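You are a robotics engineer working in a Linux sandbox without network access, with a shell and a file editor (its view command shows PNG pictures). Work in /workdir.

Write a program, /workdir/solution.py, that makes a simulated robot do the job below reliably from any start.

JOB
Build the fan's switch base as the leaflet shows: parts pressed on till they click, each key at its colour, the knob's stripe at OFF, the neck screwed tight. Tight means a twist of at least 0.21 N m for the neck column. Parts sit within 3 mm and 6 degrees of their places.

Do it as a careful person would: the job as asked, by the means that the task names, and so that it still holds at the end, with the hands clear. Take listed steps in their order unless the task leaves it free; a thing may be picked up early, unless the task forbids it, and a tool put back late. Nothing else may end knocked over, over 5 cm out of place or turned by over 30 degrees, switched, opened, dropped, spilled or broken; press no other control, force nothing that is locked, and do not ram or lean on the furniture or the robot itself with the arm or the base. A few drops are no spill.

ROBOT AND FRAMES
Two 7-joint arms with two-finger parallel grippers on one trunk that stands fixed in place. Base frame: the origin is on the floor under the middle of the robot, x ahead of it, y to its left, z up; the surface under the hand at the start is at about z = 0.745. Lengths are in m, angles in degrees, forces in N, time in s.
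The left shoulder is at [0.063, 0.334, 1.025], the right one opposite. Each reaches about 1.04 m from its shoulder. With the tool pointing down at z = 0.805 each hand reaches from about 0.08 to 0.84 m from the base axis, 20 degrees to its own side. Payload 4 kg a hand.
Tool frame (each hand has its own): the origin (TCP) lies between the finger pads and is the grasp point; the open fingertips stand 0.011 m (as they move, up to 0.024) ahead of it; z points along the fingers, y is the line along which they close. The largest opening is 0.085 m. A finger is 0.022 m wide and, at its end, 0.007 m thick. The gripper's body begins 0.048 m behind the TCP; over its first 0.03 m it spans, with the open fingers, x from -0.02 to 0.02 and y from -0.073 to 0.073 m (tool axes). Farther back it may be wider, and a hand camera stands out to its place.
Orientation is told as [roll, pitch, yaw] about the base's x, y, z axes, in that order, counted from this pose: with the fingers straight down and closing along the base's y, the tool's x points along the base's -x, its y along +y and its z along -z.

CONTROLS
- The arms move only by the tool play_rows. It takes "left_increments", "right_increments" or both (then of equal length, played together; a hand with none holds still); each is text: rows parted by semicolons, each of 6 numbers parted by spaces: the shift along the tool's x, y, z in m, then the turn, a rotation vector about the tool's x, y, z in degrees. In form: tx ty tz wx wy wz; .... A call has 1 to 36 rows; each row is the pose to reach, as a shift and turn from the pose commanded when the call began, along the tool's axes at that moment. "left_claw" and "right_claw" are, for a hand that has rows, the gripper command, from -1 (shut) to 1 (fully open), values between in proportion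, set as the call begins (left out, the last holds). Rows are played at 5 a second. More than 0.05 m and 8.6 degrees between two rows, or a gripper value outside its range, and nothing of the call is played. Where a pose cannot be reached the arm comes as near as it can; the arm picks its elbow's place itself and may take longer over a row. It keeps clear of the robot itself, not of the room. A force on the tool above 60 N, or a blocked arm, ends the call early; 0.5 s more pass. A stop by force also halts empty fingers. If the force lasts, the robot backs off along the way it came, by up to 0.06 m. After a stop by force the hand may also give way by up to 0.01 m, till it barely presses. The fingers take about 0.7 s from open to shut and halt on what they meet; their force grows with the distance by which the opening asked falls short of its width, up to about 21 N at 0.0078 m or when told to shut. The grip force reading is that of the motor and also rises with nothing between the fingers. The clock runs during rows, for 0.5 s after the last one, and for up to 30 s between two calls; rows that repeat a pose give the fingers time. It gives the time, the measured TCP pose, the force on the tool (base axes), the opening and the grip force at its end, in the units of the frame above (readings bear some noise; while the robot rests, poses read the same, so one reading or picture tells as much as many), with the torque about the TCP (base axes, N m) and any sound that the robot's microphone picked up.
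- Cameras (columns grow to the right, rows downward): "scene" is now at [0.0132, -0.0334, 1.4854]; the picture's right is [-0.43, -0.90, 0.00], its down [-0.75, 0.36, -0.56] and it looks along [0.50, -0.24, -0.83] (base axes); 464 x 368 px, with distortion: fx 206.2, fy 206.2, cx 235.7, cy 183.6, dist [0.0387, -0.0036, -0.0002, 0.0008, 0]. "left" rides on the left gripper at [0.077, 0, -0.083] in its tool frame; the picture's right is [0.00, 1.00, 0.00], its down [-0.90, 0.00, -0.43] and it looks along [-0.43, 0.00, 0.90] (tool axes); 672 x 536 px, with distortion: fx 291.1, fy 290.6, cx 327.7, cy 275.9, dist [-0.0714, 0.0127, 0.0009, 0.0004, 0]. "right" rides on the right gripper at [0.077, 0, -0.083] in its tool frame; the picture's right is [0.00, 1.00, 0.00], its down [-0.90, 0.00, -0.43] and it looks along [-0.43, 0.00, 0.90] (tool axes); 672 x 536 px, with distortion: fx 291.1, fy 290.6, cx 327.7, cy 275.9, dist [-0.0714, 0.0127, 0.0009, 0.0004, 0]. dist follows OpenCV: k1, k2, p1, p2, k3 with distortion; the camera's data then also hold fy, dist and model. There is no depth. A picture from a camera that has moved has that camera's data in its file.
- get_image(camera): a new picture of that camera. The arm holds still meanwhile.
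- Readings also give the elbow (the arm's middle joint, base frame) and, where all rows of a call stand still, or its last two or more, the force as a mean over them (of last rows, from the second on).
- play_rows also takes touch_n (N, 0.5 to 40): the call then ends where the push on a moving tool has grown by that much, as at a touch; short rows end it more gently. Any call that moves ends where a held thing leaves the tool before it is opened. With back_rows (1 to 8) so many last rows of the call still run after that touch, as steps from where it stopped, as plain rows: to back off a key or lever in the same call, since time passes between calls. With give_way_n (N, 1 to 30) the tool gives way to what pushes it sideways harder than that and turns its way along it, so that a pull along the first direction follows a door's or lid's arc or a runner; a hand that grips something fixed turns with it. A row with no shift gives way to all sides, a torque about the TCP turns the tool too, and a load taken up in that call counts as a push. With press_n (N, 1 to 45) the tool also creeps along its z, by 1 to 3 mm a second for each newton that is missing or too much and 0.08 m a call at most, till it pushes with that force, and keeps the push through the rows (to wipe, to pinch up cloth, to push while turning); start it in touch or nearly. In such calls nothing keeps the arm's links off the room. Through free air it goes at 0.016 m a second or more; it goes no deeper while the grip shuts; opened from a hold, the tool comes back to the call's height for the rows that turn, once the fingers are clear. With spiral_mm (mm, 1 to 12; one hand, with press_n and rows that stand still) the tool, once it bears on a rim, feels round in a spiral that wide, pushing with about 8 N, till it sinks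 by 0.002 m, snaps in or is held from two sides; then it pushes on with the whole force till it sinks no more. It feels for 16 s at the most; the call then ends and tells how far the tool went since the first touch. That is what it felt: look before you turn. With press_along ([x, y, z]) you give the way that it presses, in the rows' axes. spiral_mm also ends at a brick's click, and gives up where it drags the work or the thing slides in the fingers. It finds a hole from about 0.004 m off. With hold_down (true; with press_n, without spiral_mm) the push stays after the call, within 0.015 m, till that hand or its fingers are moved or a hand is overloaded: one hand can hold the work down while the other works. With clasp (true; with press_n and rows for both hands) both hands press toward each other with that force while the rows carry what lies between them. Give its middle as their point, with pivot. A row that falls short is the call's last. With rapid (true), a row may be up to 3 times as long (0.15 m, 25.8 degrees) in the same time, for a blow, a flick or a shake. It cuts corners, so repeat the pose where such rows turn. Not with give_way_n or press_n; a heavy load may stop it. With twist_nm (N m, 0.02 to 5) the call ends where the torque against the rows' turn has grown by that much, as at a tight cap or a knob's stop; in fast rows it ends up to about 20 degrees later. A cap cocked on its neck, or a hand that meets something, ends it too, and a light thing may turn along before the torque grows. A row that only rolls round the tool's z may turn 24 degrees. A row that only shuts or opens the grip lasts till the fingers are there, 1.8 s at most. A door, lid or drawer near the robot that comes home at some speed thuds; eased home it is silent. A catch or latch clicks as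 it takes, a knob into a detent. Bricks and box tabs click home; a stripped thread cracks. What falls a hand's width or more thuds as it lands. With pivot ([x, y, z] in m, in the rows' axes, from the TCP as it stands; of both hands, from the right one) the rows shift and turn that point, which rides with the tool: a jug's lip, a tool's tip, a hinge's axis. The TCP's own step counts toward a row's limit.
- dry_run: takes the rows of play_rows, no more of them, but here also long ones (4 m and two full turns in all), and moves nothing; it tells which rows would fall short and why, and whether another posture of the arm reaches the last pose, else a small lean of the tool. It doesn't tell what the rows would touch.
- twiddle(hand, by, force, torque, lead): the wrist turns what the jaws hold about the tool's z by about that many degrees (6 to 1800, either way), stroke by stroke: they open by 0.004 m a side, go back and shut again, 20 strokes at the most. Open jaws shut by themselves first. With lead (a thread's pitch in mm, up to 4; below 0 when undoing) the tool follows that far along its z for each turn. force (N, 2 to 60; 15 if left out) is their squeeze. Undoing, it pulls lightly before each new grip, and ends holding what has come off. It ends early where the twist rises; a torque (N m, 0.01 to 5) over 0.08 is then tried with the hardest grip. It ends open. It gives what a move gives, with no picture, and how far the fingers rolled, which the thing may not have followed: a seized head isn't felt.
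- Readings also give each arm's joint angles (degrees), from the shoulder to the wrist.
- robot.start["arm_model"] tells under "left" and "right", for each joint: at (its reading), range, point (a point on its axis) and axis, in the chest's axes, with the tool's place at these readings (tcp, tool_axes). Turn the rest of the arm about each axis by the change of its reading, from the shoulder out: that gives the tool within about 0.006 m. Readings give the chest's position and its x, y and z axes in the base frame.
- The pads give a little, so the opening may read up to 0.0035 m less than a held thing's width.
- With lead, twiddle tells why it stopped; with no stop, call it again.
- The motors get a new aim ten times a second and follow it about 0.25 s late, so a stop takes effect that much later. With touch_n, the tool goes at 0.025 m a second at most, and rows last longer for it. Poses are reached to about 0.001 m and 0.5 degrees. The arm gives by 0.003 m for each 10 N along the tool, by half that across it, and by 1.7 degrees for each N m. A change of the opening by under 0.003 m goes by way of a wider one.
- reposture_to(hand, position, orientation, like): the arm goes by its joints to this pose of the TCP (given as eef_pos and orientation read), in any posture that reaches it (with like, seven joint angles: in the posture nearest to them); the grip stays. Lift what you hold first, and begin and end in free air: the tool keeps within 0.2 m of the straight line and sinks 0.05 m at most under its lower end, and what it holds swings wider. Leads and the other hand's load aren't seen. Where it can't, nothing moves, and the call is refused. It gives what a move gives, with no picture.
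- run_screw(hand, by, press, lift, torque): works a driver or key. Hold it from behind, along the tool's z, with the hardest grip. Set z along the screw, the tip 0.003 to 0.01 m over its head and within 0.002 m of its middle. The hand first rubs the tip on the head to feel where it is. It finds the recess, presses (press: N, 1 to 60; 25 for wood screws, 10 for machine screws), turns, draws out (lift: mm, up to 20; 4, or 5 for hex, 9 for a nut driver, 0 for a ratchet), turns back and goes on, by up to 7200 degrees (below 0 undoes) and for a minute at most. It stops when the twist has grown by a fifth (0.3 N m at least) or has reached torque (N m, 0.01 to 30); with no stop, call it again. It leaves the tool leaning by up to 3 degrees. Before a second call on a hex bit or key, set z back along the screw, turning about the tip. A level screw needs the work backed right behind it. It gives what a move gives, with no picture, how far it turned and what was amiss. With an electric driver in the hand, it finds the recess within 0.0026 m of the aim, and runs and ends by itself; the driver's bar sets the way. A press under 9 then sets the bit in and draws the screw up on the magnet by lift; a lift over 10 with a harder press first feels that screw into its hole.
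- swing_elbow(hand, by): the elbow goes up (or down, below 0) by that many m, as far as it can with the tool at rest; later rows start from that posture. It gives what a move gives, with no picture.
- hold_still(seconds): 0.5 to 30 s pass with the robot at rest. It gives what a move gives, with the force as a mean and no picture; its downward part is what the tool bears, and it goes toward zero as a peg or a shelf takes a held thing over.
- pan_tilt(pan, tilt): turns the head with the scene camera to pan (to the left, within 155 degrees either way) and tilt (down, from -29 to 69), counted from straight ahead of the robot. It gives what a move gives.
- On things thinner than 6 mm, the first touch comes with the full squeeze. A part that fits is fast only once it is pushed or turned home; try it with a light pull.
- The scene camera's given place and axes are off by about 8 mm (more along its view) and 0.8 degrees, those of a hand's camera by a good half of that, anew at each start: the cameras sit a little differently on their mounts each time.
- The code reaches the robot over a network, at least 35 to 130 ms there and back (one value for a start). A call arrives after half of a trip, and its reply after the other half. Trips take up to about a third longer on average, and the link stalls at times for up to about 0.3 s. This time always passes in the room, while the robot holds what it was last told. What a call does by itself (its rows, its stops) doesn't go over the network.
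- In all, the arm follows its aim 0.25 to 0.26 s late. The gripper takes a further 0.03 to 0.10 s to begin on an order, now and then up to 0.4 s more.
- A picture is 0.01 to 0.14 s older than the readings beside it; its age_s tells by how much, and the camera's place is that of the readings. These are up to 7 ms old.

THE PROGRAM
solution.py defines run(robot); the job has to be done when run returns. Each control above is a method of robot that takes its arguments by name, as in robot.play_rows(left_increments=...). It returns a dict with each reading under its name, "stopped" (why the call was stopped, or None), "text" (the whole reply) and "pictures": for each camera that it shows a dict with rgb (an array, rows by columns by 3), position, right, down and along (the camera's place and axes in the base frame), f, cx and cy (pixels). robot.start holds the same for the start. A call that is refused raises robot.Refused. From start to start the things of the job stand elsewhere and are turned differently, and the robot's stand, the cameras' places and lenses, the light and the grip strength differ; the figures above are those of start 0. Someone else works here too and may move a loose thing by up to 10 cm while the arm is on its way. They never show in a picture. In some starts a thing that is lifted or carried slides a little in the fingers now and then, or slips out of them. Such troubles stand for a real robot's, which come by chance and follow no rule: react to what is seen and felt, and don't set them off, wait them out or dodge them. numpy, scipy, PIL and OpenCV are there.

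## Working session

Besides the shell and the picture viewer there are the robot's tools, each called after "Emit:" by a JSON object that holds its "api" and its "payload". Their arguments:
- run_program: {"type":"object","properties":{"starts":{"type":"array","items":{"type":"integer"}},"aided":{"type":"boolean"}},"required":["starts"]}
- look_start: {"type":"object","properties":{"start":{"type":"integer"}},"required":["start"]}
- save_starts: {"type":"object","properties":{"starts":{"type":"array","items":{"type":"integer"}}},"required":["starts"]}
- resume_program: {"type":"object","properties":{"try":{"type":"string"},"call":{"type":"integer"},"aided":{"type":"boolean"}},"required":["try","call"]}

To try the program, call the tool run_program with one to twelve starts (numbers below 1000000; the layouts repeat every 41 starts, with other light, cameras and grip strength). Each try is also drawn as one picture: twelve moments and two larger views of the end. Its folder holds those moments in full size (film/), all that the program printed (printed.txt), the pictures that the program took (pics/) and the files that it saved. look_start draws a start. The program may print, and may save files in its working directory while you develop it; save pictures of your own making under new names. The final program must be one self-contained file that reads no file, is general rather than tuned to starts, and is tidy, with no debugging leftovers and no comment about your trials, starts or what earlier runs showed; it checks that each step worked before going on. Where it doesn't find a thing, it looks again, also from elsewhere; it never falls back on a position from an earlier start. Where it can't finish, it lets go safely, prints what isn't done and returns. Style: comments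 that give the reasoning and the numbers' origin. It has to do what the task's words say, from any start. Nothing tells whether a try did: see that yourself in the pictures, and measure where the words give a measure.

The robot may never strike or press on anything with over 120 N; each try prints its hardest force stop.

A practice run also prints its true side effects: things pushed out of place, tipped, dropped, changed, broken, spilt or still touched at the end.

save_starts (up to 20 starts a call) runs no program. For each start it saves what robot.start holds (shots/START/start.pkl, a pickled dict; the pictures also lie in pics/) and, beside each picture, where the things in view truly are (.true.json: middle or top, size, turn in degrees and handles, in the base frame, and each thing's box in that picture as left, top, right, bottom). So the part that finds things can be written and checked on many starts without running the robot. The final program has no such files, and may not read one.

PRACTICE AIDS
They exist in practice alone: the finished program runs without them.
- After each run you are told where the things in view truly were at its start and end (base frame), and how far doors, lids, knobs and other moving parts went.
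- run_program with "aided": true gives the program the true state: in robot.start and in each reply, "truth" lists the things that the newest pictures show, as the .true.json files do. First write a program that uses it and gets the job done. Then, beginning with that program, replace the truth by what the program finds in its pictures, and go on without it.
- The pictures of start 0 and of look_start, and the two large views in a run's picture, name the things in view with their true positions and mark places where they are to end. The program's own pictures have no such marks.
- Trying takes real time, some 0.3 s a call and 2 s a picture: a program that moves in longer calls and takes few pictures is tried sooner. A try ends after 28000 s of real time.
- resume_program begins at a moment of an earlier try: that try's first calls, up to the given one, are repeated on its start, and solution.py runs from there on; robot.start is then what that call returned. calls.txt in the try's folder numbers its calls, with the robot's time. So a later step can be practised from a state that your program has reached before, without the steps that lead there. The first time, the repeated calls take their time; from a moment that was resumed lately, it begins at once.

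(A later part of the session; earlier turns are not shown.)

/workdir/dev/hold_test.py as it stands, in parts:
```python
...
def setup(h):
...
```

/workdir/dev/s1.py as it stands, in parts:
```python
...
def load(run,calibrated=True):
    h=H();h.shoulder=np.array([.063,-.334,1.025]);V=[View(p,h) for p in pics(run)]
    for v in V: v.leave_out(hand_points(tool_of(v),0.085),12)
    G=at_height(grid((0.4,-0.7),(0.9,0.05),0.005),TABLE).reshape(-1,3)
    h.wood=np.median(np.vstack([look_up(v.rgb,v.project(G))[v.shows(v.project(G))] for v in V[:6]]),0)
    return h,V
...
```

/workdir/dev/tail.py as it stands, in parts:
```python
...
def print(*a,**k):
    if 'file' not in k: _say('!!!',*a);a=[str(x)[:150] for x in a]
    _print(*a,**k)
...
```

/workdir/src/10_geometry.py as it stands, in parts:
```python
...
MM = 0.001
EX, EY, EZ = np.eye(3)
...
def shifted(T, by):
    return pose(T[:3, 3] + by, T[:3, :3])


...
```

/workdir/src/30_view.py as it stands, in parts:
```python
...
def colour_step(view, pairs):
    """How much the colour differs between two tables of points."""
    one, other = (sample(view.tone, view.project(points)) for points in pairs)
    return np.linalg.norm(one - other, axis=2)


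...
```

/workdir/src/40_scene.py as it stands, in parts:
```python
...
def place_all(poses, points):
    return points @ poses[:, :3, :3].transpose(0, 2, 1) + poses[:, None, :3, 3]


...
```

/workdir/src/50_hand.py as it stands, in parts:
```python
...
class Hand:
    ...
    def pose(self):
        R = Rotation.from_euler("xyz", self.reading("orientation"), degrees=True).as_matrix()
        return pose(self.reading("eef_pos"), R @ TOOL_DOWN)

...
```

```bash
cd /workdir; cat src/50_hand.py
```

```text
# ----------------------------------------------------------------------------------------------
# The arms
# ----------------------------------------------------------------------------------------------
CAMERA_AT = np.array([0.0769, 0, -0.0831])      # the hand camera's told place, in tool axes
CAMERA_AIM = unit(np.array([-0.1, 0, 1.0]))     # the middle of the part of its picture that the fingers leave free

# A rack's frame stands at the bench's right front corner. This is its top corner as seen from the foot's
# place (m, base axes); from there its post goes down and its bar back. The arm touches it at 0.09 m.
RACK, OFF_RACK = np.array([-0.434, -0.316, 1.28]), 0.13

ALOFT = 1.09                        # a height for the tool: the leaflet's top is at 1.01, and a joint move may sag by 0.05
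EASY = (10, 12, 0, 80, 0, 88)       # joint angles, but for the roll: ahead at half reach, elbow on top, fingers down


class Trouble(Exception):
    """A step did not go as planned; the caller looks again or gives up."""


SETBACKS = (Trouble, ValueError, IndexError, cv2.error)         # a fit to a poor picture can come out empty or singular


class Hand:
    """One arm: its readings, what it can reach, and its moves in base coordinates."""

    def __init__(self, robot, name, readings):
        self.robot, self.name, self.readings = robot, name, readings
        self.aim = self.pose                # rows count from the commanded pose, so it is kept here
        self.clicks, self.sprung = 0, False     # the clicks heard, and whether the last sound was a catch springing open
        self.load = None                    # the part in the fingers
        self.held_at = np.eye(4)            # its pose in tool axes
        self.mount_error, self.wood = np.eye(4), None
        self.rack = np.array([0.28, -0.596, RACK[2]])       # as near as it can stand, till the foot is found
        model = robot.start["arm_model"][name]
        chest = pose(readings["chest position"], np.array(readings["chest axes"]).T)
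        self.links = apply(chest, model["point"]), np.array(model["axis"]) @ chest[:3, :3].T, np.radians(model["at"])
        self.tool, self.limits = chest @ pose(model["tcp"], np.array(model["tool_axes"]).T), np.radians(model["range"])
        self.limits[5, 0] = np.radians(7)   # nearer to straight than this, the wrist is apt to flip over
        self.shoulder, elbow, wrist = self.links[0][1::2]
        self.upper_arm, self.forearm = np.linalg.norm(elbow - self.shoulder), np.linalg.norm(wrist - elbow)
        self.wrist_length = np.linalg.norm(self.tool[:3, 3] - wrist)
        self.roll_zero = 0.0
        sign = np.sign(np.dot(model["axis"][6], model["tool_axes"][2]))
        self.roll_zero = sign * model["at"][6] - self.wrist_angles(self.pose, swivel_of(self.links[0]))[1]

    def reading(self, key):
        return np.array(self.readings[f"{self.name}_{key}"], float)

    @property
    def pose(self):
        R = Rotation.from_euler("xyz", self.reading("orientation"), degrees=True).as_matrix()
        return pose(self.reading("eef_pos"), R @ TOOL_DOWN)

    @property
    def width(self):
        return float(self.reading("width"))

    # --- what the arm can reach ---
    def to_wrist(self, T):
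        return T[:3, 3] - self.wrist_length * T[:3, 2] - self.shoulder

    def to_spare(self, T):
        """How much farther out the wrist could go from where it is with the tool at T."""
        return self.upper_arm + self.forearm - np.linalg.norm(self.to_wrist(T))

    def elbow(self, T, swivel=0.0):
        """Where the elbow is, from the shoulder, with the tool at T."""
        line = self.to_wrist(T)
        length, out = min(np.linalg.norm(line), self.upper_arm + self.forearm - MM), unit(line)
        along = (self.upper_arm ** 2 - self.forearm ** 2 + length ** 2) / (2 * length)
        up = unit(EZ - out[2] * out)
        return along * out + np.sqrt(max(self.upper_arm ** 2 - along ** 2, 0)) * (turn(out, swivel) @ up if swivel else up)

    def wrist_angles(self, T, swivel=0.0):
        """The bend and the roll of the wrist with the tool at T. From bent backward it would come back by way
        of straight and flip over, so there the backward part of the bend counts against the sideways part."""
        line, elbow = self.to_wrist(T), self.elbow(T, swivel)
        forearm, hinge = np.array([line - elbow, np.cross(elbow, line)]) @ T[:3, :3]
        forward, sideways = 90 - angle(np.cross(hinge, forearm), EZ), abs(90 - angle(hinge, EZ))
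        bend = angle(forearm, EZ) if forward > 0 else sideways + forward
        return bend, (self.roll_zero + 270 - heading(forearm)) % 360 - 180

    def off_rack(self, *corners):
        """How far the line through these corners of the arm keeps from the rack."""
        points = np.linspace(corners[:-1], corners[1:], 8).reshape(-1, 3) - self.rack
        points[:, ::2] = np.maximum(points[:, ::2], 0)
        return np.linalg.norm(points, axis=1).min()

    def reaches(self, T, spare=1.0):
        """The wrist bends to 117 degrees and rolls to 175, and swings wildly when it is nearly
        straight. Goals keep well inside that; poses on the way (`spare` 0) only just."""
        line = self.to_wrist(T)
        if np.linalg.norm(line) < 0.26 + 0.02 * spare or self.to_spare(T) < 0.003 + 0.005 * spare:
            return False
        corners = self.shoulder, self.shoulder + self.elbow(T), self.shoulder + line, T[:3, 3]
        if line[1] < -0.1 and self.off_rack(*corners) < OFF_RACK + 0.02 * (spare - 1):
            return False
        bend, roll = self.wrist_angles(T)
        return 5 + 4 * spare < bend < 113 - 5 * spare and abs(roll) < 168 - 10 * spare

    def drawn_in(self, T):
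        """T, moved level toward the shoulder as far as it must be for the arm to reach it."""
        line = self.to_wrist(T)
        most = np.sqrt(max((self.upper_arm + self.forearm - 0.006) ** 2 - line[2] ** 2, 0))
        return shifted(T, -unit(line * [1, 1, 0]) * max(np.linalg.norm(line[:2]) - most, 0))

    def straight_way(self, A, B):
        """Poses a row apart from A to B, rolling the way round that the wrist allows; None if the
        arm cannot follow them."""
        twist = heading(A[:3, :3].T @ align(B[:3, 2], A[:3, 2]) @ B[:3, 0])
        twist += 360 * round((self.wrist_angles(B)[1] - self.wrist_angles(A)[1] - twist) / 360)
        poses = [self.drawn_in(T) for T in between(A, B, 0.04, twist)]
        rolls = [self.wrist_angles(T)[1] for T in [A] + poses]
        if all(self.reaches(T, 0) for T in poses[2:]) and np.abs(np.diff(rolls)).max() < 60:
            return poses

    def way(self, A, B):
        """The straight way, or else one through an upright pose at half reach, where the wrist is well bent."""
        if poses := self.straight_way(A, B):
            return poses
        middle = np.r_[self.shoulder[:2] + 0.56 * unit((A + B)[:2, 3] / 2 - self.shoulder[:2]), max(A[2, 3], B[2, 3]) + 0.03]
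        for via in sorted((pose(middle, tool_axes(yaw)) for yaw in range(0, 360, 45)), key=lambda T: gap(A, T) + gap(T, B)):
            if (first := self.straight_way(A, via)) and (second := self.straight_way(via, B)):
                return first + second

    # --- where the elbow goes ---
    def chain(self, joints):
        """For these joint angles: the tool's pose, its Jacobian, and a point on each joint's axis."""
        moved, points, axes = np.eye(4), [], []
        for point, axis, zero, joint in zip(*self.links, joints):
            points.append(apply(moved, point))
            axes.append(moved[:3, :3] @ axis)
            moved = moved @ turned(np.eye(4), turn(axis, np.degrees(joint - zero)), point)
        T = moved @ self.tool
        return T, np.c_[np.cross(axes, T[:3, 3] - points), axes].T, np.array(points)

    def follow(self, joints, goal):
        """The joint angles after a short move. The arm takes the least joint motion that will do."""
        for _ in range(2):
            T, J, _ = self.chain(joints)
            miss = np.r_[(goal - T)[:3, 3], rotvec(goal[:3, :3] @ T[:3, :3].T)]
            joints = joints + J.T @ np.linalg.solve(J @ J.T + 1e-4 * np.eye(6), miss)
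        return joints

    def swung(self, joints, degrees):
        """The joint angles with the elbow swung round and the tool where it is."""
        T, J, points = self.chain(joints)
        idle = np.linalg.svd(J)[2][6]
        return self.follow(joints + idle * np.radians(degrees) / (J[3:, :3] @ idle[:3] @ unit(points[5] - points[1])), T)

    def strain(self, joints, poses):
        """How badly the arm would fare along these poses: near the rack, near a joint's stop, and with
        its elbow far from the top at the end, which the reach and the roll were worked out for."""
        worst = 0
        for T in poses:
            joints = self.follow(joints, T)
            points, to_stop = self.chain(joints)[2], np.degrees(((joints[:, None] - self.limits) * [1, -1]).min())
            worst = max(worst, 500 * (OFF_RACK - self.off_rack(*points[1::2], T[:3, 3])), (5 - to_stop) / 2)
        return worst + max(abs(swivel_of(points)) - 22, 0) / 4

    def set_elbow_for(self, poses):
        """The elbow drifts as the wrist rolls. Where that would end badly, swing it the other way first,
        in steps so small that the tool stays put. Says False if no swing helps enough."""
        now = np.radians(self.reading("joint angles"))
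        least, best = self.strain(now, poses), []
        for way in (-12, 12):
            steps = [now]
            while len(steps) < min(least, 5):
                steps.append(self.swung(steps[-1], way))
                if (strain := self.strain(steps[-1], poses) + len(steps) - 1) < least:
                    least, best = strain, steps[1:]
        here = self.pose            # read once, or a load's sag would add up from step to step
        for joints in best if least < 15 else ():
            self.reposture(here, joints)
        return least < 15

    def untangle(self):
        """From a posture that leads nowhere, such as a flipped wrist, go by the joints to an easy one. That
        swings the tool about, so it is done above the leaflet's height and in short stages."""
        self.slide(max(ALOFT - self.aim[2, 3], 0) * EZ, 0.04)
        now = np.radians(self.reading("joint angles"))
        for joints in np.linspace(now, np.r_[np.radians(EASY), np.clip(now[6], -2, 2)], 5)[1:]:
            T = self.chain(joints)[0]
            T[2, 3] = max(T[2, 3], ALOFT)
            self.reposture(T, joints)

    # --- calls ---
    def call(self, control, **arguments):
        try:
            reply = getattr(self.robot, control)(**arguments)
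        except self.robot.Refused as refusal:
            raise Trouble(f"{control} was refused: {refusal}") from None
        self.readings.update({k: v for k, v in reply.items() if k not in ("pictures", "text", "stopped")})
        for sound in re.findall("snap|pop", reply.get("heard") or ""):
            self.clicks, self.sprung = self.clicks + (sound == "snap"), sound == "pop"
        return reply

    def reposture(self, T, joints):
        orientation = Rotation.from_matrix(T[:3, :3] @ TOOL_DOWN).as_euler("xyz", degrees=True)
        self.call("reposture_to", hand=self.name, position=T[:3, 3].tolist(), orientation=orientation.tolist(),
                  like=np.degrees(joints).tolist())
        self.aim = self.pose

    def play(self, poses, opening=None, **options):
        """One call of play_rows through these poses. Gives the reason if it was stopped."""
        steps = [inv(self.aim) @ T for T in poses]
        options[f"{self.name}_increments"] = ";".join(
            " ".join(f"{v:.5f}" for v in np.r_[S[:3, 3], np.degrees(rotvec(S[:3, :3]))]) for S in steps)
        if opening is not None:
            options[f"{self.name}_claw"] = float(np.clip(2 * opening / OPEN - 1, -1, 1))
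        reply = self.call("play_rows", **options)
        stopped, end = reply["stopped"], poses[-1]
        touched = "on the row's line" in (stopped or "")
        if touched:
            row = int(re.search(r"row (\d+)", stopped)[1])
            before, end = ([self.aim] + poses)[row - 1:row + 1]
            line = unit((end - before)[:3, 3])
            end = shifted(end, line * (line @ (self.pose - end)[:3, 3]))
        miss = inv(end) @ self.pose
        if (stopped and not touched) or "press_n" in options or any("out of reach" in key for key in reply):
            self.aim = self.pose
        elif np.linalg.norm(self.reading("force")) > 6:         # it bears on something, and the arm gives
            self.aim = end
        else:   # Each move lands some 0.7 mm off; only what stays over several is a wrong idea of the aim.
            self.aim = end @ nudged(np.eye(4), 0.25 * np.r_[miss[:3, 3], rotvec(miss[:3, :3])], np.zeros(3))
        if self.load and (self.width < 0.004 or "left the tool" in (stopped or "")):
            self.unload()
            raise Trouble("it slipped out of the fingers")
        return stopped

    def move(self, poses, opening=None):
        """Go through these poses in free air."""
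        for first in range(0, len(poses), 35):
            rows = poses[first:first + 35]
            stopped = self.play([halfway(self.aim, rows[0])] + rows, opening)       # half a row, to set off gently
            if stopped or gap(self.pose, rows[-1]) > 0.008:
                raise Trouble(f"the arm did not get where it should ({stopped or 'out of reach'})")

    def slide(self, by, step=0.02):
        self.move([self.drawn_in(T) for T in between(self.aim, shifted(self.aim, by), step)])

    def feel(self, by, force, step):
        """Move straight till the push has grown by `force`. The arm stops 0.25 s late, which adds
        about 2 N for each mm of `step`."""
        return self.play(between(self.aim, shifted(self.aim, by), max(step, np.linalg.norm(by) / 35)), touch_n=force)

    def set_opening(self, opening):
        self.play([self.aim], opening)

    def unload(self):
        self.load.T, self.load = self.pose @ self.held_at, None

    def picture(self):
        view = View(self.call("get_image", camera=self.name)["pictures"][self.name], self)
        fingers, links, body = gripper(round(self.width / MM))
        own = [apply(self.pose, solid.corners * [1, side, 1]) for solid in fingers + links + body[:1] for side in (1, -1)]
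        view.leave_out(own, 3 if self.mount_error[:3, 3].any() else 20)
        view.past_fingers = view.free
        if self.load:
            view.leave_out([apply(self.pose @ self.held_at, self.load.shape.corners)], 8)
        return view


def swivel_of(points):
    """How far (degrees) an arm's elbow is swung from straight above the line from shoulder to wrist."""
    line, elbow = unit(points[5] - points[1]), points[3] - points[1]
    up = unit(EZ - line[2] * line)
    return np.degrees(np.arctan2(np.cross(line, up) @ elbow, up @ elbow))


def gap(A, B):
    """How far apart two poses are: the way that a point 0.1 m from them has to go, at the most."""
    return np.linalg.norm(A[:3, 3] - B[:3, 3]) + 0.1 * np.linalg.norm(rotvec(A[:3, :3].T @ B[:3, :3]))


def halfway(A, B):
    return pose((A + B)[:3, 3] / 2, A[:3, :3] @ cv2.Rodrigues(rotvec(A[:3, :3].T @ B[:3, :3]) / 2)[0])


def between(A, B, step, twist=None):
    """Rows, a `step` and 8 degrees apart at the most, along the straight line from A to B. The tool's
    z swings over while it rolls by `twist`."""
    swing = align(A[:3, 2], B[:3, 2])
    twist = heading(A[:3, :3].T @ swing.T @ B[:3, 0]) if twist is None else twist
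    count = max(np.linalg.norm(B[:3, 3] - A[:3, 3]) / step, np.hypot(twist, angle(A[:3, 2], B[:3, 2])) / 8, 0.5)
    return [pose(A[:3, 3] + s * (B - A)[:3, 3], cv2.Rodrigues(s * rotvec(swing))[0] @ A[:3, :3] @ turn(EZ, s * twist))
            for s in np.linspace(0, 1, int(np.ceil(count - 0.01)) + 1)[1:]]


def tool_axes(yaw, fingers=-EZ):
    """The tool's axes with the fingers along this direction; seen from the camera they lie toward `yaw`."""
    return align(-EZ, fingers) @ turn(EZ, yaw) @ TOOL_DOWN


def leaning(toward, degrees):
    """The direction that leans from straight down by `degrees` toward a heading."""
    return turn(EZ, toward) @ turn(EY, -degrees) @ -EZ


def viewing(place, distance, R):
    """The tool's pose, with the axes R, from which its camera sees this place from this distance."""
    return pose(place - R @ (CAMERA_AT + distance * CAMERA_AIM), R)
```

```bash
cd /workdir/dev; (python hold_test.py 0 & python hold_test.py 1; wait) 2>&1 | tail -3; python - <<'E'
import pickle
rows=sorted(pickle.load(open('/tmp/hold0.pkl','rb'))+pickle.load(open('/tmp/hold1.pkl','rb')),key=lambda r:r[0])
keys=[r for r in rows if 'key' in r[2]]
print(len(keys),sum(not r[3] for r in keys))
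real={439,285,206,289,329,479,284,505,535,286,456,531}
for r in keys:
    i,run,part,ok,n,ms,mb,w,mz,z=r
    if (not ok) or i in real or (z>=2 and (mz-ms)*n>3+0.04*n):
        print(i,run[-8:],part[:6],ok,n,'still %.2f best %.2f'%(ms,mb),w,'zonly %.2f'%mz,z,'REAL' if i in real else '', 'zalarm' if (z>=2 and (mz-ms)*n>3+0.04*n) else '')
E
```

```text
207 42
8 start100 white  False 28 still 0.50 best 0.62 [ 0.  0. 10.] zonly 0.53 0.5  
19 start104 red ke False 39 still 0.57 best 0.70 [-1.  0.  7.] zonly 0.57 0.0  
107 start114 red ke False 37 still 0.48 best 0.67 [-2.   0.5 10. ] zonly 0.48 0.0  
192 _start94 white  False 42 still 0.52 best 0.66 [-1.  0.  7.] zonly 0.52 0.5  
193 _start94 white  False 43 still 0.40 best 0.60 [-2.   0.5  7. ] zonly 0.42 11.0  
194 _start94 white  False 39 still 0.58 best 0.78 [-1.  0.  4.] zonly 0.58 0.0  
195 _start94 white  False 34 still 0.46 best 0.73 [-1.   0.5  7. ] zonly 0.46 0.0  
206 _start97 red ke True 36 still 0.30 best 0.73 [0.  1.5 2. ] zonly 0.72 1.5 REAL 
221 start123 yellow False 45 still 0.46 best 0.63 [0.  0.5 7. ] zonly 0.58 1.5  
223 start123 yellow False 39 still 0.25 best 0.77 [-2.  0.  0.] zonly 0.49 13.5  zalarm
233 start125 red ke False 38 still 0.50 best 0.64 [-1.  0. 10.] zonly 0.50 0.0  
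271 start128 red ke False 28 still 0.43 best 0.63 [-3.  4.  2.] zonly 0.59 1.0  
284 start132 red ke False 33 still 0.31 best 0.66 [-2.  1.  2.] zonly 0.52 2.5 REAL zalarm
285 start132 red ke False 32 still 0.08 best 0.82 [0. 3. 0.] zonly 0.82 3.0 REAL zalarm
286 start132 red ke False 39 still 0.30 best 0.64 [0.  0.5 4. ] zonly 0.64 1.0 REAL 
289 start132 white  False 44 still 0.24 best 0.67 [0. 2. 0.] zonly 0.67 2.0 REAL zalarm
327 start136 blue k False 41 still 0.45 best 0.58 [-1.   0.5  0. ] zonly 0.45 0.0  
329 start136 white  False 39 still 0.20 best 0.65 [ 0.  1. 10.] zonly 0.59 2.0 REAL zalarm
354 start139 white  False 30 still 0.39 best 0.54 [-2.  2.  4.] zonly 0.39 0.0  
355 start139 white  False 45 still 0.34 best 0.65 [-3.   2.5 -4. ] zonly 0.34 13.0  
366 start155 red ke False 33 still 0.51 best 0.72 [-3.   2.5 -2. ] zonly 0.51 0.0  
367 start155 red ke False 28 still 0.63 best 0.79 [-2.   2.5  0. ] zonly 0.63 0.0  
369 start155 blue k False 38 still 0.64 best 0.71 [-1.  1.  7.] zonly 0.64 0.0  
371 start155 white  False 39 still 0.43 best 0.60 [-1.  1.  7.] zonly 0.56 1.0  
372 start155 white  False 41 still 0.33 best 0.71 [-1.  0.  7.] zonly 0.43 11.0  
373 start155 white  False 40 still 0.53 best 0.73 [-1.  0.  7.] zonly 0.53 0.0  
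374 start155 white  False 43 still 0.32 best 0.67 [-2.   0.5  7. ] zonly 0.44 10.5  zalarm
375 start155 white  False 42 still 0.16 best 0.70 [-2.  0.  7.] zonly 0.37 10.0  zalarm
376 start155 white  False 42 still 0.35 best 0.68 [-2.  1.  7.] zonly 0.38 10.5  
390 start140 yellow False 43 still 0.58 best 0.69 [0. 0. 7.] zonly 0.61 0.5  
400 start142 red ke False 28 still 0.55 best 0.69 [-3.   3.5  0. ] zonly 0.55 0.0  
403 start142 white  False 44 still 0.41 best 0.70 [-2.  1. 10.] zonly 0.45 11.0  
438 start147 red ke False 32 still 0.38 best 0.59 [-3.   0.5 10. ] zonly 0.38 0.0  
439 start147 red ke False 44 still 0.29 best 0.66 [ 0.  2. 10.] zonly 0.56 3.0 REAL zalarm
440 start147 red ke False 39 still 0.48 best 0.68 [-1.  0.  7.] zonly 0.48 0.0  
456 start149 yellow False 42 still 0.43 best 0.70 [ 0.   0.5 10. ] zonly 0.70 2.0 REAL zalarm
479 start152 red ke False 46 still 0.26 best 0.70 [ 0.   0.5 10. ] zonly 0.65 1.5 REAL 
481 start152 blue k False 32 still 0.42 best 0.64 [-3.  1.  4.] zonly 0.42 0.0  
505 start157 red ke True 41 still 0.28 best 0.66 [0.  1.5 0. ] zonly 0.66 1.5 REAL 
507 start157 white  False 42 still 0.47 best 0.55 [-1.   0.5 -2. ] zonly 0.47 0.0  
508 start157 white  False 31 still 0.47 best 0.67 [-2.   1.5  2. ] zonly 0.47 0.0  
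531 start160 red ke False 43 still 0.40 best 0.65 [0. 1. 7.] zonly 0.61 1.0 REAL 
532 start160 red ke False 30 still 0.43 best 0.73 [-2.   1.5 -2. ] zonly 0.43 0.0  
535 start160 white  False 26 still 0.31 best 0.58 [ 0.  0. 10.] zonly 0.50 1.5 REAL 
```

```bash
cd /workdir/dev; cat edit.py; cat > hold_t3.py <<'E'
from hold_test import *
globals().update({k:g[k] for k in 'MM turned shifted turn EY EZ fingertip colour_step place_all'.split()})
real={439,285,206,289,329,479,284,505,535,286,456,531}
for i,h in enumerate(H):
    if 'key' not in h['part'] or i%2!=int(sys.argv[1]): continue
    job,va,vb=setup(h);hand=job.hand;pairs,before,_=job.landmarks;hand.load=None
    zs=np.arange(0,7,0.5);n=len(before)
    slides=np.array([shifted(np.eye(4),[0,0,z*MM]) for z in zs])
    now = colour_step(vb, np.array([place_all(hand.pose @ slides, side) for side in pairs]))
    merit = (np.minimum(now, before) / (before + 3)).sum(1) * (1 - zs*0.002)
    b=merit.argmax();z=zs[b] if merit[b]>merit[0]+3+0.04*n else 0
    lean=np.degrees(np.arcsin(hand.pose[2,0]))
    if z or i in real: print(i,h['run'][-8:],h['part'],h['ok'],'z',z,'%.2f %.2f'%(merit[0]/n,merit[b]/n),'lean %.0f'%lean,'REAL' if i in real else '')
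E
(python hold_t3.py 0 & python hold_t3.py 1; wait) 2>&1 | sort -n
```

```text
def sub(p,*pairs):
    p='/workdir/'+p;s=open(p).read()
    for a,b in pairs:
        assert s.count(a)==1,(p,a,s.count(a));s=s.replace(a,b)
    open(p,'w').write(s)
def cut(p,a,b,new):
    p='/workdir/'+p;s=open(p).read();assert s.count(a)==1,(a,s.count(a));i=s.index(a);j=s.index(b,i+1)
    open(p,'w').write(s[:i]+new+s[j:])
206 _start97 red key True z 1.5 0.30 0.72 lean 0 REAL
208 _start97 white key True z 1.0 0.39 0.63 lean 0 
221 start123 yellow key False z 1.5 0.46 0.58 lean -0 
271 start128 red key False z 1.0 0.43 0.59 lean -0 
284 start132 red key False z 2.5 0.31 0.52 lean -0 REAL
285 start132 red key False z 3.0 0.08 0.82 lean 0 REAL
286 start132 red key False z 1.0 0.30 0.64 lean 0 REAL
289 start132 white key False z 2.0 0.24 0.67 lean 0 REAL
329 start136 white key False z 2.0 0.20 0.59 lean 0 REAL
371 start155 white key False z 1.0 0.43 0.56 lean 0 
401 start142 red key True z 0.5 0.37 0.56 lean -0 
439 start147 red key False z 3.0 0.29 0.56 lean -0 REAL
456 start149 yellow key False z 2.0 0.43 0.70 lean -0 REAL
479 start152 red key False z 1.5 0.26 0.65 lean -0 REAL
505 start157 red key True z 1.5 0.28 0.66 lean -0 REAL
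531 start160 red key False z 1.0 0.40 0.61 lean 0 REAL
535 start160 white key False z 1.5 0.31 0.50 lean 0 REAL
```

```bash
cd /workdir; cat src/20_models.py src/60_plan.py
```

```text
# ----------------------------------------------------------------------------------------------
# The things of the job. Sizes (mm) are measured on the parts. Each part's frame has its origin in
# the middle of its underside and, once it is fitted, the foot's axes: x to the right, y to the back.
# ----------------------------------------------------------------------------------------------
TABLE = 0.745
BOARD_THICKNESS = 0.009
OPEN = 0.085

# Colours are told apart relative to the bench's wood, which takes out the camera's gain and cast.
# Ranges of three logarithmic measures: lightness, red over green, green over blue (see View.hues).
TINTS = {"wood": ((-0.6, 9), (-0.07, 0.08), (-0.07, 0.18)),
         "white": ((-0.6, 9), (-0.22, 0.05), (-0.4, -0.07)),
         "shade": ((-9, -0.3), (-0.12, 0.09), (-0.15, 0.2)),
         "dark": ((-9, -0.45), (-0.24, 0.02), (-0.42, -0.08)),
         "grey": ((-9, 9), (-0.25, 0.06), (-0.38, -0.05)),
         "brown": ((-9, -0.4), (0.05, 0.33), (-0.25, 0.25)),
         "teal": ((-9, 9), (-9, -0.23), (-0.36, 0.01)),
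         "green": ((-9, 9), (-9, -0.25), (0.01, 9)),
         "blue": ((-9, 9), (-9, -0.1), (-9, -0.38)),
         "red": ((-9, 9), (0.33, 9), (-9, 0.15)),
         "orange": ((-0.6, 9), (0.17, 9), (0.06, 9)),
         "yellow": ((-9, 9), (-0.12, 0.22), (0.28, 9))}


def nest(x, y, half_x, half_y, return_length):
    """Two U-shaped ribs on the foot's floor that take a part's ends."""
    ribs = []
    for s in (-1, 1):
        ribs.append(box(*sorted((x + s * half_x, x + s * (half_x + 2.5))),
                        y - half_y - 2.5, y + half_y + 2.5, 10, 16, "teal"))
        for t in (-1, 1):
            ribs.append(box(*sorted((x + s * half_x, x + s * (half_x - return_length))),
                            *sorted((y + t * half_y, y + t * (half_y + 2.5))), 10, 16, "teal"))
    return ribs


def foot_shape():
    solids = [box(-82.2, 82.2, -72.2, 72.2, 0, 10, "teal")]
    for s in (-1, 1):       # a wall with a lip on top of it, on each of the four sides
        solids += [box(*sorted((s * 82.2, s * 85)), -69, 69, 0, 35.8, "teal"),
                   box(*sorted((s * 85, s * 88.5)), -71, 71, 0, 29.5, "teal"),
                   box(-79, 79, *sorted((s * 72.2, s * 75)), 0, 35.8, "teal"),
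                   box(-81, 81, *sorted((s * 75, s * 78.5)), 0, 29.5, "teal")]
    solids += nest(0, -2, 18.8, 7.3, 6.5) + nest(0, -42, 59, 11, 29) + nest(52, 20, 24.6, 20.7, 10)
    solids += [cone(3.3, 3.3, 10, 29, "teal", (-46, y)) for y in (4, 48)]
    return Shape(solids + [cone(9, 9, 10, 36, "teal", (0, 40)), cone(4.2, 4.2, 36, 62, "grey", (0, 40))], spacing=3)


KEY_PLACES = (-43.5, -14.5, 14.5, 43.5)
COLOUR_MARK_Y = -66.5
FOOT = foot_shape()
BOARD = Shape([box(-360, 360, -140, 140, 0, 9, "wood")], spacing=8)
WEIGHT = Shape([box(-17.9, 17.9, -34.9, 34.9, 0, 21.7, "dark")], [Mark(circle(4.4, 0, y, 12), 21.7) for y in (-22, 22)])
CAPACITOR = Shape([box(-18, 18, -6.5, 6.5, 0, 18.7, "dark")] + [box(x - 2, x + 2, -0.5, 0.5, 18.7, 24) for x in (-13, 13)])
BLOCK = Shape([box(-58, 58, -10, 10, 0, 18, "brown")] + [box(x - 7, x + 7, -7.5, 1.5, 18, 34, "grey") for x in KEY_PLACES]
              + [box(x - 4.8, x + 4.8, -5.3, -0.7, 34, 41, "grey") for x in KEY_PLACES])
TIMER = Shape([box(-24, 24, -20, 20, 0, 21, "white"),
               cone(4.4, 4.4, 21, 30, "grey", (4, 0)), cone(3, 3, 30, 40.5, "grey", (4, 0))],
              [Mark(rectangle(-22, -9.5, -17.6, 17.6), 21, "orange")])
PANEL = Shape([box(-88.4, 88.4, -78.3, 78.3, 0, 8.8, "white", radius=8), cone(19, 19, 8.8, 21, "white", (0, 40)),
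               cone(3.8, 3.8, 8.8, 15, "dark", (-52, 20))],
              [Mark(rectangle(-52.7, 52.7, -51, -39), 8.8, "dark"),
               Mark(circle(5.8, 56, 20, 16), 8.8), Mark(circle(5.9, 0, 40, 16), 21)]
              + [Mark(rectangle(x - 11.6, x + 11.6, COLOUR_MARK_Y - 4.1, COLOUR_MARK_Y + 4.1), 8.8) for x in KEY_PLACES],
              spacing=3)
NECK = Shape([cone(16, 16, 0, 12, "teal", rims=None), cone(15, 13.1, 12, 68, "teal", rims=None),
              cone(13.1, 9, 68, 72, "teal", rims=None), cone(6.7, 6.7, 72, 84, "grey")])
KNOB = Shape([cone(16, 16, 0, 8, "dark", rims=None), cone(15.7, 15.2, 8, 16.5, "dark", rims=None)],
             [Mark(rectangle(-1.35, 1.35, 1.8, 14.3), 16.5, "white")])
LENS = Shape([cone(8, 8, 0, 11, "orange", rims=None), cone(8, 6.5, 11, 13.6, "orange", rims=None),
              cone(6.5, 3, 13.6, 15, "orange", rims=None)])
KEYS = {colour: Shape([box(-11.3, 11.3, -13.8, 13.8, 0, 12.5, colour, radius=1.5, rims=None),
                       Solid(rectangle(-11.3, 11.3, -13.8, 13.8, 1.5), rectangle(-10.2, 10.2, -12.7, 12.7, 0.5),
                             12.5, 14, colour, None)])
        for colour in ("red", "white", "yellow", "blue")}
LEAFLET = Shape([Solid(rectangle(-210, 210, -3, 4), rectangle(-210, 210, 127, 134), 0, 265, "white"),   # the sheet
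                 box(-210, 210, 4, 190, 0, 3, "white")], spacing=6)                                     # and its stand
FOOT_HULL = Shape([box(-88.5, 88.5, -78.5, 78.5, 0, 29.5, "teal", radius=8),
                   box(-85, 85, -75, 75, 29.5, 35.8, "teal", radius=5)], spacing=4)


def fingertip(opening):
    """How far the fingertips stand ahead of the TCP: each finger swings on a link 57 mm long."""
    return np.sqrt(0.05715 ** 2 - (opening / 2 - 0.0049) ** 2) - 0.032


@functools.lru_cache(maxsize=None)
def gripper(opening_mm):
    """The hand in tool axes as (fingers, links, body): lists of solids. Only the side with y > 0 is
    modelled in full; points are mirrored onto it."""
    t, h = fingertip(opening_mm * MM) / MM, opening_mm / 2
    knuckle = max(h + 32, 64 + h / 5)
    fingers = [box(-11, 11, h, h + 7, t - 39, t),
               Solid(rectangle(-8, 8, h + 4, h + 30), rectangle(-8, 8, h + 4, h + 12.2), t - 47, t - 7)]
    links = [Solid(rectangle(-20, 20, 0, h + 14), rectangle(-20, 20, max(h - 4, 0), h + 14), t - 60, t - 38.5),
             Solid(rectangle(-14, 14, 0, knuckle), rectangle(-14, 14, h, h + 32), t - 80, t - 47),
             box(-20, 20, 0, knuckle, -100, t - 80)]
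    body = [box(-20, 20, 0, 42, -78, -48), box(-45, 45, 0, 45, -330, -78),
            box(-57, 101, 0, 24, -120, -81), box(-45, 87, 0, 46, -165, -120)]       # the camera and its bracket
    return fingers, links, body


# ----------------------------------------------------------------------------------------------
# Planning: room for the hand, routes, viewpoints and grasps
# ----------------------------------------------------------------------------------------------
SOFT = 0.015            # cloth gives way, so the hand may come this much closer to it than to hard things


@functools.lru_cache(maxsize=None)
def gripper_planes(opening_mm, links=True):
    solids = [solid for group in gripper(opening_mm)[::1 if links else 2] for solid in group]
    corners = np.vstack([solid.corners * [1, side, 1] for solid in solids for side in (1, -1)])
    return np.vstack([s.normals for s in solids]).T.astype(np.float32), np.concatenate([s.offsets for s in solids]), corners


def hand_distance(T, opening, points, links=True):
    """How far the hand at T keeps from the nearest of these points; 0.03 m stands for any more."""
    q = apply(inv(T), points)
    q[:, 1] = np.abs(q[:, 1])
    q = q[(q[:, 2] < 0.055) & (q[:, 1] < 0.11) & (np.abs(q[:, 0] - 0.02) < 0.11)].astype(np.float32)
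    normals, offsets, _ = gripper_planes(round(opening / MM), links)
    return (q @ normals - offsets).reshape(len(q), len(offsets) // 6, 6).max(2).min(initial=0.03)


class Room:
    """The obstacles of a scene, but for the things `left_out`, as points."""

    def __init__(self, scene, *left_out):
        self.scene = scene
        points = np.vstack([apply(thing.T, thing.shape.cloud) for thing in scene.others(*left_out)] + [np.zeros((0, 3))])
        points = points[np.argsort(-points[:, 2])]          # the hand comes from above: keep the top of each 2.5 mm column
        self.points = points[np.unique(np.round(points[:, :2] / 0.0025) @ [1, 4096], return_index=True)[1]]

    def beside(self, T, opening):
        """The hand's distance from the things on the bench."""
        return min(hand_distance(T, opening, self.points), hand_distance(T, opening, self.scene.cloth) + SOFT)

    def above(self, points):
        return (points[:, 2] - self.scene.floor(points[:, :2], 3 * MM)).min()

    def under(self, T, opening):
        """The hand's height above the bench and the board."""
        return self.above(apply(T, gripper_planes(round(opening / MM))[2]))

    def around(self, shape, T):
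        """A carried part's distance from the things on the bench."""
        q = apply(inv(T), np.vstack([self.points, self.scene.cloth - SOFT * EZ]))
        return shape.distance(q[np.linalg.norm(q - shape.middle, axis=1) < shape.radius + 0.03]).min(initial=0.03)

    def free(self, T, opening, load=None, held_at=None):
        room = min(self.beside(T, opening), self.under(T, opening))
        if load:
            room = min(room, self.around(load.shape, T @ held_at), self.above(apply(T @ held_at, load.shape.rough)))
        return room


def route(hand, room, goal, opening):
    """Rows from the hand's aim to the goal: the straight way, lifted where it has to be to keep 22 mm
    from everything. A carried part stays low like this, and cannot fall far."""
    start, way = hand.aim, hand.way(hand.aim, goal)
    if way is None:
        raise Trouble("the arm has no way to there")
    way = [start] + way

    def free(T):
        return room.free(T, opening, hand.load, hand.held_at)

    def raised(T, z):
        return hand.drawn_in(shifted(T, EZ * (z - T[2, 3])))

    ends, heights = [(T, free(T)) for T in (start, goal)], []
    for T in way:
        wanted = min([0.022] + [max(own, 0) + 0.25 * gap(T, end) - 0.002 for end, own in ends])
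        levels = T[2, 3] + np.arange(0, 0.35, 0.01)
        heights.append(next((z for z in levels if T is start or free(raised(T, z)) >= wanted), None))
    if None in heights:
        raise Trouble("the way is blocked")
    needs = np.where(np.array(heights) > [T[2, 3] for T in way], heights, 0)
    needs = np.max([needs, np.r_[needs[1:], 0], np.r_[0, needs[:-1]]], 0)       # rise a row early, sink a row late
    needs = np.minimum(np.maximum.accumulate(needs), np.maximum.accumulate(needs[::-1])[::-1])
    corners = [start] + [raised(T, max(z, T[2, 3])) for T, z in zip(way, needs)] + [goal]
    rows = []
    for A, B in zip(corners, corners[1:]):      # the arm rounds corners off, the less the slower it goes
        rows += between(A, B, 0.045 if np.linalg.norm((B - A)[:2, 3]) > 0.01 else 0.02) if gap(A, B) > 0.1 * MM else []
    return rows[:-1] + [halfway(([start] + rows)[-2], goal), goal] if rows else [goal]


def viewpoint(hand, scene, place, size, sight, left_out=()):
    """A tool pose from which the camera sees what is within `size` of a place from near by, as far as
    may be along `sight`."""
    room, near = Room(scene, hand.load), max(0.17, 2.1 * size)
    around = np.vstack([at_height(place[:2] + circle(0.4 * min(size, 0.05), n=6), place[2]), place])
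    options = []
    for fingers in [-EZ] + [leaning(toward, lean) for toward in range(0, 360, 30) for lean in (15, 30, 45)]:
        for yaw in range(0, 360, 30):
            R = tool_axes(yaw, fingers)
            cost = angle(R @ CAMERA_AIM, sight) / 15 + np.arccos(np.clip((np.sum(R * hand.aim[:3, :3]) - 1) / 2, -1, 1))
            options += [(cost + 5 * (far - 1), viewing(place, near * far, R)) for far in (1, 1.25, 1.6, 2.1)]
    best, least, opening = None, np.inf, hand.width if hand.load else OPEN
    for cost, T in sorted(options, key=lambda option: option[0]):
        if cost < least and hand.reaches(T, 3) and room.free(T, opening, hand.load, hand.held_at) > 0.022:
            eye = apply(T, CAMERA_AT)
            hidden = [other.shape.blocks(apply(inv(other.T), around), apply(inv(other.T), eye))
                      for other in scene.others(*left_out)]
            cost += 3 * max(np.any(hidden + [np.zeros(len(around), bool)], 0).sum() - 1, 0)
            if cost < least and hand.way(hand.aim, T):
                best, least = T, cost
    if best is None:
        raise Trouble("no place to look from")
    return best


class Grasp:
    """A way to take a part: the tool's pose in the part's frame, and where the part is then to go.
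    That is its seat (in the foot's frame), or else a `rest` on the bench for a better grasp."""

    def __init__(self, grip, tool, cost, seat=None, rest=UPRIGHT, skew=0):
        self.grip, self.tool, self.cost, self.seat, self.rest, self.skew = grip, tool, cost, seat, rest, skew
        self.opening = OPEN

    def at(self, T):
        return T @ self.tool

    def way_up(self, T):
        """The direction nearest to straight up in which the open fingers can leave the part."""
        closing = self.at(T)[:3, 1]
        return unit(EZ - closing[2] * closing)


PAD_SHIFTS = grid((-8, -10), (8.1, 15), 1.0).reshape(-1, 2) * MM        # along the tool's x and z, from a face's centre


def pad_places(scene, part, grip, axes, R, rest=None):
    """Where the pads can lie on a grip's faces with the tool's axes R (in the part's frame), as
    (cost, tool pose). The fingertips stay off the bench. Put down in a `rest`, the part should
    meet the bench before they do, or at least be let go from no more than 5 mm above it."""
    face = grip.face @ axes.T @ R
    covered = (np.abs(face[:, 0] - PAD_SHIFTS[:, :1]) < 0.011) & (np.abs(PAD_SHIFTS[:, 1:] - face[:, 2] - 0.016) < 0.016)
    hold = np.minimum(covered.mean(1) / grip.ample, 0.85)
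    lever = np.abs(covered @ grip.face[:, 1]) / np.maximum(covered.sum(1), 1)
    cost = 6 * (0.85 - hold) + 200 * lever + 60 * np.abs(PAD_SHIFTS[:, 0]) + 5 * PAD_SHIFTS[:, 1]
    tips = grip.centre + PAD_SHIFTS @ R[:, ::2].T
    corners = tips[:, None] + rectangle(-0.011, 0.011, -grip.width / 2 - 0.014, grip.width / 2 + 0.014) @ R[:, :2].T
    lying = apply(part.T, corners)
    good = (hold > 0.25) & ((lying[..., 2] - scene.floor(lying[..., :2], 3 * MM)).min(1) > 1.7 * MM)
    good &= corners[..., 2].min(1) >= max(grip.lowest, part.lowest if rest is None else -1) - 1e-6
    if rest is not None:
        beneath = (part.shape.corners @ rest[2]).min() - (corners @ rest[2]).min(1)
        good, cost = good & (beneath < 5 * MM), cost + 600 * np.maximum(beneath + 1.5 * MM, 0)
    places = []
    while good.any() and len(places) < 4:       # the best, and three that are shallower
        i = np.flatnonzero(good)[cost[good].argmin()]
        places.append((cost[i], pose(tips[i] - fingertip(grip.width) * R[:, 2], R)))
        good &= PAD_SHIFTS[:, 1] < PAD_SHIFTS[i, 1] - 1.5 * MM
    return places


def grasps(hand, scene, part, foot, skews):
    """All grasps that the arm reaches, with a cost that does not yet know of obstacles. Only with the
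    fingers straight down the part can it go to its seat. A part that has fallen over, or is so far
    off that the hand must lean, is first put down near by. A `skew` turns the fingers off its faces."""
    up, present = part.T[2, :3], part.resting(part.T)
    for (grip, axes), lean, skew in itertools.product(part.holds(), [-64, -52, -8, 8, 52, 64, *range(-180, 180, 15)], skews):
        closing, fingers = turn(up, skew) @ axes[:, 0], turn(up, skew) @ turn(axes[:, 0], lean) @ -EZ
        slant = angle(fingers, -up)
        for side in (1, -1) if slant < 65 else ():
            R = np.c_[np.cross(side * closing, fingers), side * closing, fingers]
            rough = part.T @ pose(grip.centre - 0.02 * fingers, R)
            if not hand.reaches(shifted(rough, 0.01 * unit(-hand.to_wrist(rough))), 0):
                continue
            bend, roll = hand.wrist_angles(rough)
            cost = slant / 60 + abs(skew) / 8 + max(20 - bend, 0) / 5 + abs(roll - hand.wrist_angles(hand.aim)[1]) / 400
            cost += max(0.02 - hand.to_spare(rough), 0) / 0.006         # a straight arm is apt to shake
            cost += 2 * sum(gap(rough, failed) < 0.04 for failed in part.shunned)
            if part.shape is PANEL:         # closed across the hub's offset, the panel would swing down in the fingers
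                cost += 6 * closing[0] ** 2
            if lean == skew == 0 and not (part.astray and up[2] < 0.9999):
                for (extra, tool), seat in itertools.product(pad_places(scene, part, grip, axes, R), part.seats()):
                    there = foot @ seat @ tool
                    if hand.reaches(part.T @ tool) and hand.reaches(shifted(there, EZ * (part.catch + 0.008))):
                        yield Grasp(grip, tool, cost + extra + abs(hand.wrist_angles(there)[1] - roll) / 400, seat=seat)
            # An overturned part is righted a quarter turn at a time. Putting one down as it lay gains little.
            better = turn(closing, -90 * np.sign(lean)) if present is OVERTURNED else UPRIGHT
            for rest, delay in [(better, 5), (present, 14)][:1 if present is better else 2]:
                slant_there = angle(rest @ fingers, -EZ)
                if slant_there < 65 and (rest is present or not skew):
                    for extra, tool in pad_places(scene, part, grip, axes, R, rest):
                        hand_low = (apply(tool, gripper_planes(round(grip.width / MM))[2]) @ rest[2]).min()
                        if hand.reaches(part.T @ tool) and hand_low > (part.shape.corners @ rest[2]).min() - 5 * MM:
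                            yield Grasp(grip, tool, cost + extra + delay + slant_there / 60, rest=rest, skew=skew)


def crowding(room, ample):
    """What it costs to have this little room; below a fifth of `ample` it is out of the question."""
    return 8 * max(1 - room / ample, 0) ** 2 if room > 0.2 * ample else np.inf


def room_to_take(room, part, grasp, opening):
    T, up = grasp.at(part.T), grasp.way_up(part.T)
    own = hand_distance(grasp.tool, opening, part.shape.cloud, links=False)
    if own < 0.5 * MM or room.under(T, opening) < 1.2 * MM:
        return -1.0
    if any(room.beside(T, narrower) < 0 for narrower in np.arange(opening - 0.012, grasp.grip.width + 0.006, -0.012)):
        return -1.0             # something stands between a finger and the part
    return min(room.beside(shifted(T, up * h), opening) for h in (0, 0.015))


def choose_grasp(hand, scene, part, foot):
    """The grasp with the best hold and the most room, at the part and at its seat. Narrower fingers
    need less room, but a better aim. Skewed grasps are weighed only if the square ones are poor, and
    one that may brush a neighbour (the hand's model is a little too big) only if there is no other."""
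    room, best, lowest = Room(scene, part), None, np.inf
    square = (0,), {16: 0, 10: 0.4, 6: 1.5, 4: 3}
    skewed = (-30, -22, -15, -8, -4, 4, 8, 15, 22, 30), {45: 0, 35: 0.2, 25: 0.4, 16: 1}
    for (skews, spares), slack, poor in ((square, 0, 0), (skewed, 0, 11), (square, 0.004, 99), (skewed, 0.004, 99)):
        for grasp in sorted(grasps(hand, scene, part, foot, skews), key=lambda grasp: grasp.cost) if lowest > poor else ():
            cost = grasp.cost
            if cost < lowest and grasp.seat is not None:
                cost += crowding(room.beside(foot @ grasp.seat @ grasp.tool, grasp.grip.width + 0.004) + 0.001, 0.003)
            for spare, extra in spares.items():
                opening = min(grasp.grip.width + spare * MM, OPEN)
                if cost + extra < lowest:
                    total = cost + extra + crowding(room_to_take(room, part, grasp, opening) + slack, 0.006)
                    if total < lowest and hand.way(hand.aim, grasp.at(part.T)):
                        best, lowest, grasp.opening = grasp, total, opening
    if best is None:
        raise Trouble(f"no way to take the {part.name}")
    return best


def choose_rest(hand, scene, part, rest):
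    """The tool's pose for putting the held part down on a free, flat spot where the hand reaches it
    without leaning. A lying part is laid so that the hand can come at it aslant from its top end."""
    room, start, opening = Room(scene, part), hand.aim, hand.width + 0.012
    out = np.linalg.norm(scene.bench - hand.shoulder[:2], axis=1)
    spots = scene.bench[np.abs(out - 0.53) < 0.14 - part.shape.radius / 3]      # the band where the hand turns freely
    flat = np.abs(scene.off_board(spots)[0]) - np.linalg.norm((part.shape.rough - part.shape.middle)[:, :2], axis=1).max()
    space = cKDTree(np.vstack([room.points[:, :2], scene.cloth[:, :2], scene.beyond])).query(spots)[0] - part.shape.radius
    edge = np.where(scene.off_board(spots)[0] > 0, 0.04, 0.015) - flat       # beside the board the fingers need room from it
    cost = 40 * np.maximum(0.06 - space, 0) + 40 * np.maximum(edge, 0) + 3 * np.linalg.norm(spots - start[:2, 3], axis=1)
    good = (flat > 0.012 - part.shape.radius / 4) & (space > 0.02 - part.shape.radius / 5)
    turns = Rotation.from_rotvec(np.radians(np.arange(0, 360, 15))[:, None] * EZ).as_matrix() @ rest

    def can_be_stood_up(T):
        toward = heading(-T[:3, 2])
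        tools = [pose(apply(T, part.shape.middle) - 0.012 * fingers, tool_axes(toward + roll, fingers))
                 for fingers, roll in ((leaning(toward, 30), 0), (leaning(toward, 60), 180))]
        return all(hand.reaches(tool, 2) and room.beside(tool, OPEN) > 0.008 and room.under(tool, OPEN) > -0.006
                   for tool in tools)

    spots = (spot for spot in spots[good][np.argsort(cost[good])]
             if hand.reaches(pose(np.r_[spot, TABLE + 0.05], tool_axes(180)), 4))
    for spot in itertools.islice(spots, 200):
        poses = scene.settle(part, turns, np.tile(spot, (len(turns), 1)))
        for T in sorted(poses, key=lambda T: gap(T @ inv(hand.held_at), start)):
            tool, side = T @ inv(hand.held_at), scene.off_board(apply(T, part.shape.rough)[:, :2])[0]
            beneath = max(scene.floor(spot) - apply(tool, gripper_planes(round(opening / MM))[2])[:, 2].min(), 0)
            tool = shifted(tool, EZ * beneath)
            if (min(side.max(), -side.min()) < -0.005 and hand.reaches(tool, 2) and (rest is UPRIGHT or can_be_stood_up(T))
                    and room.under(tool, opening) > -0.1 * MM and room.beside(tool, opening) > 0.008
                    and room.around(part.shape, T) > 0.015 and hand.way(start, tool)):
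                return tool
    raise Trouble(f"no room to put the {part.name} down")
```

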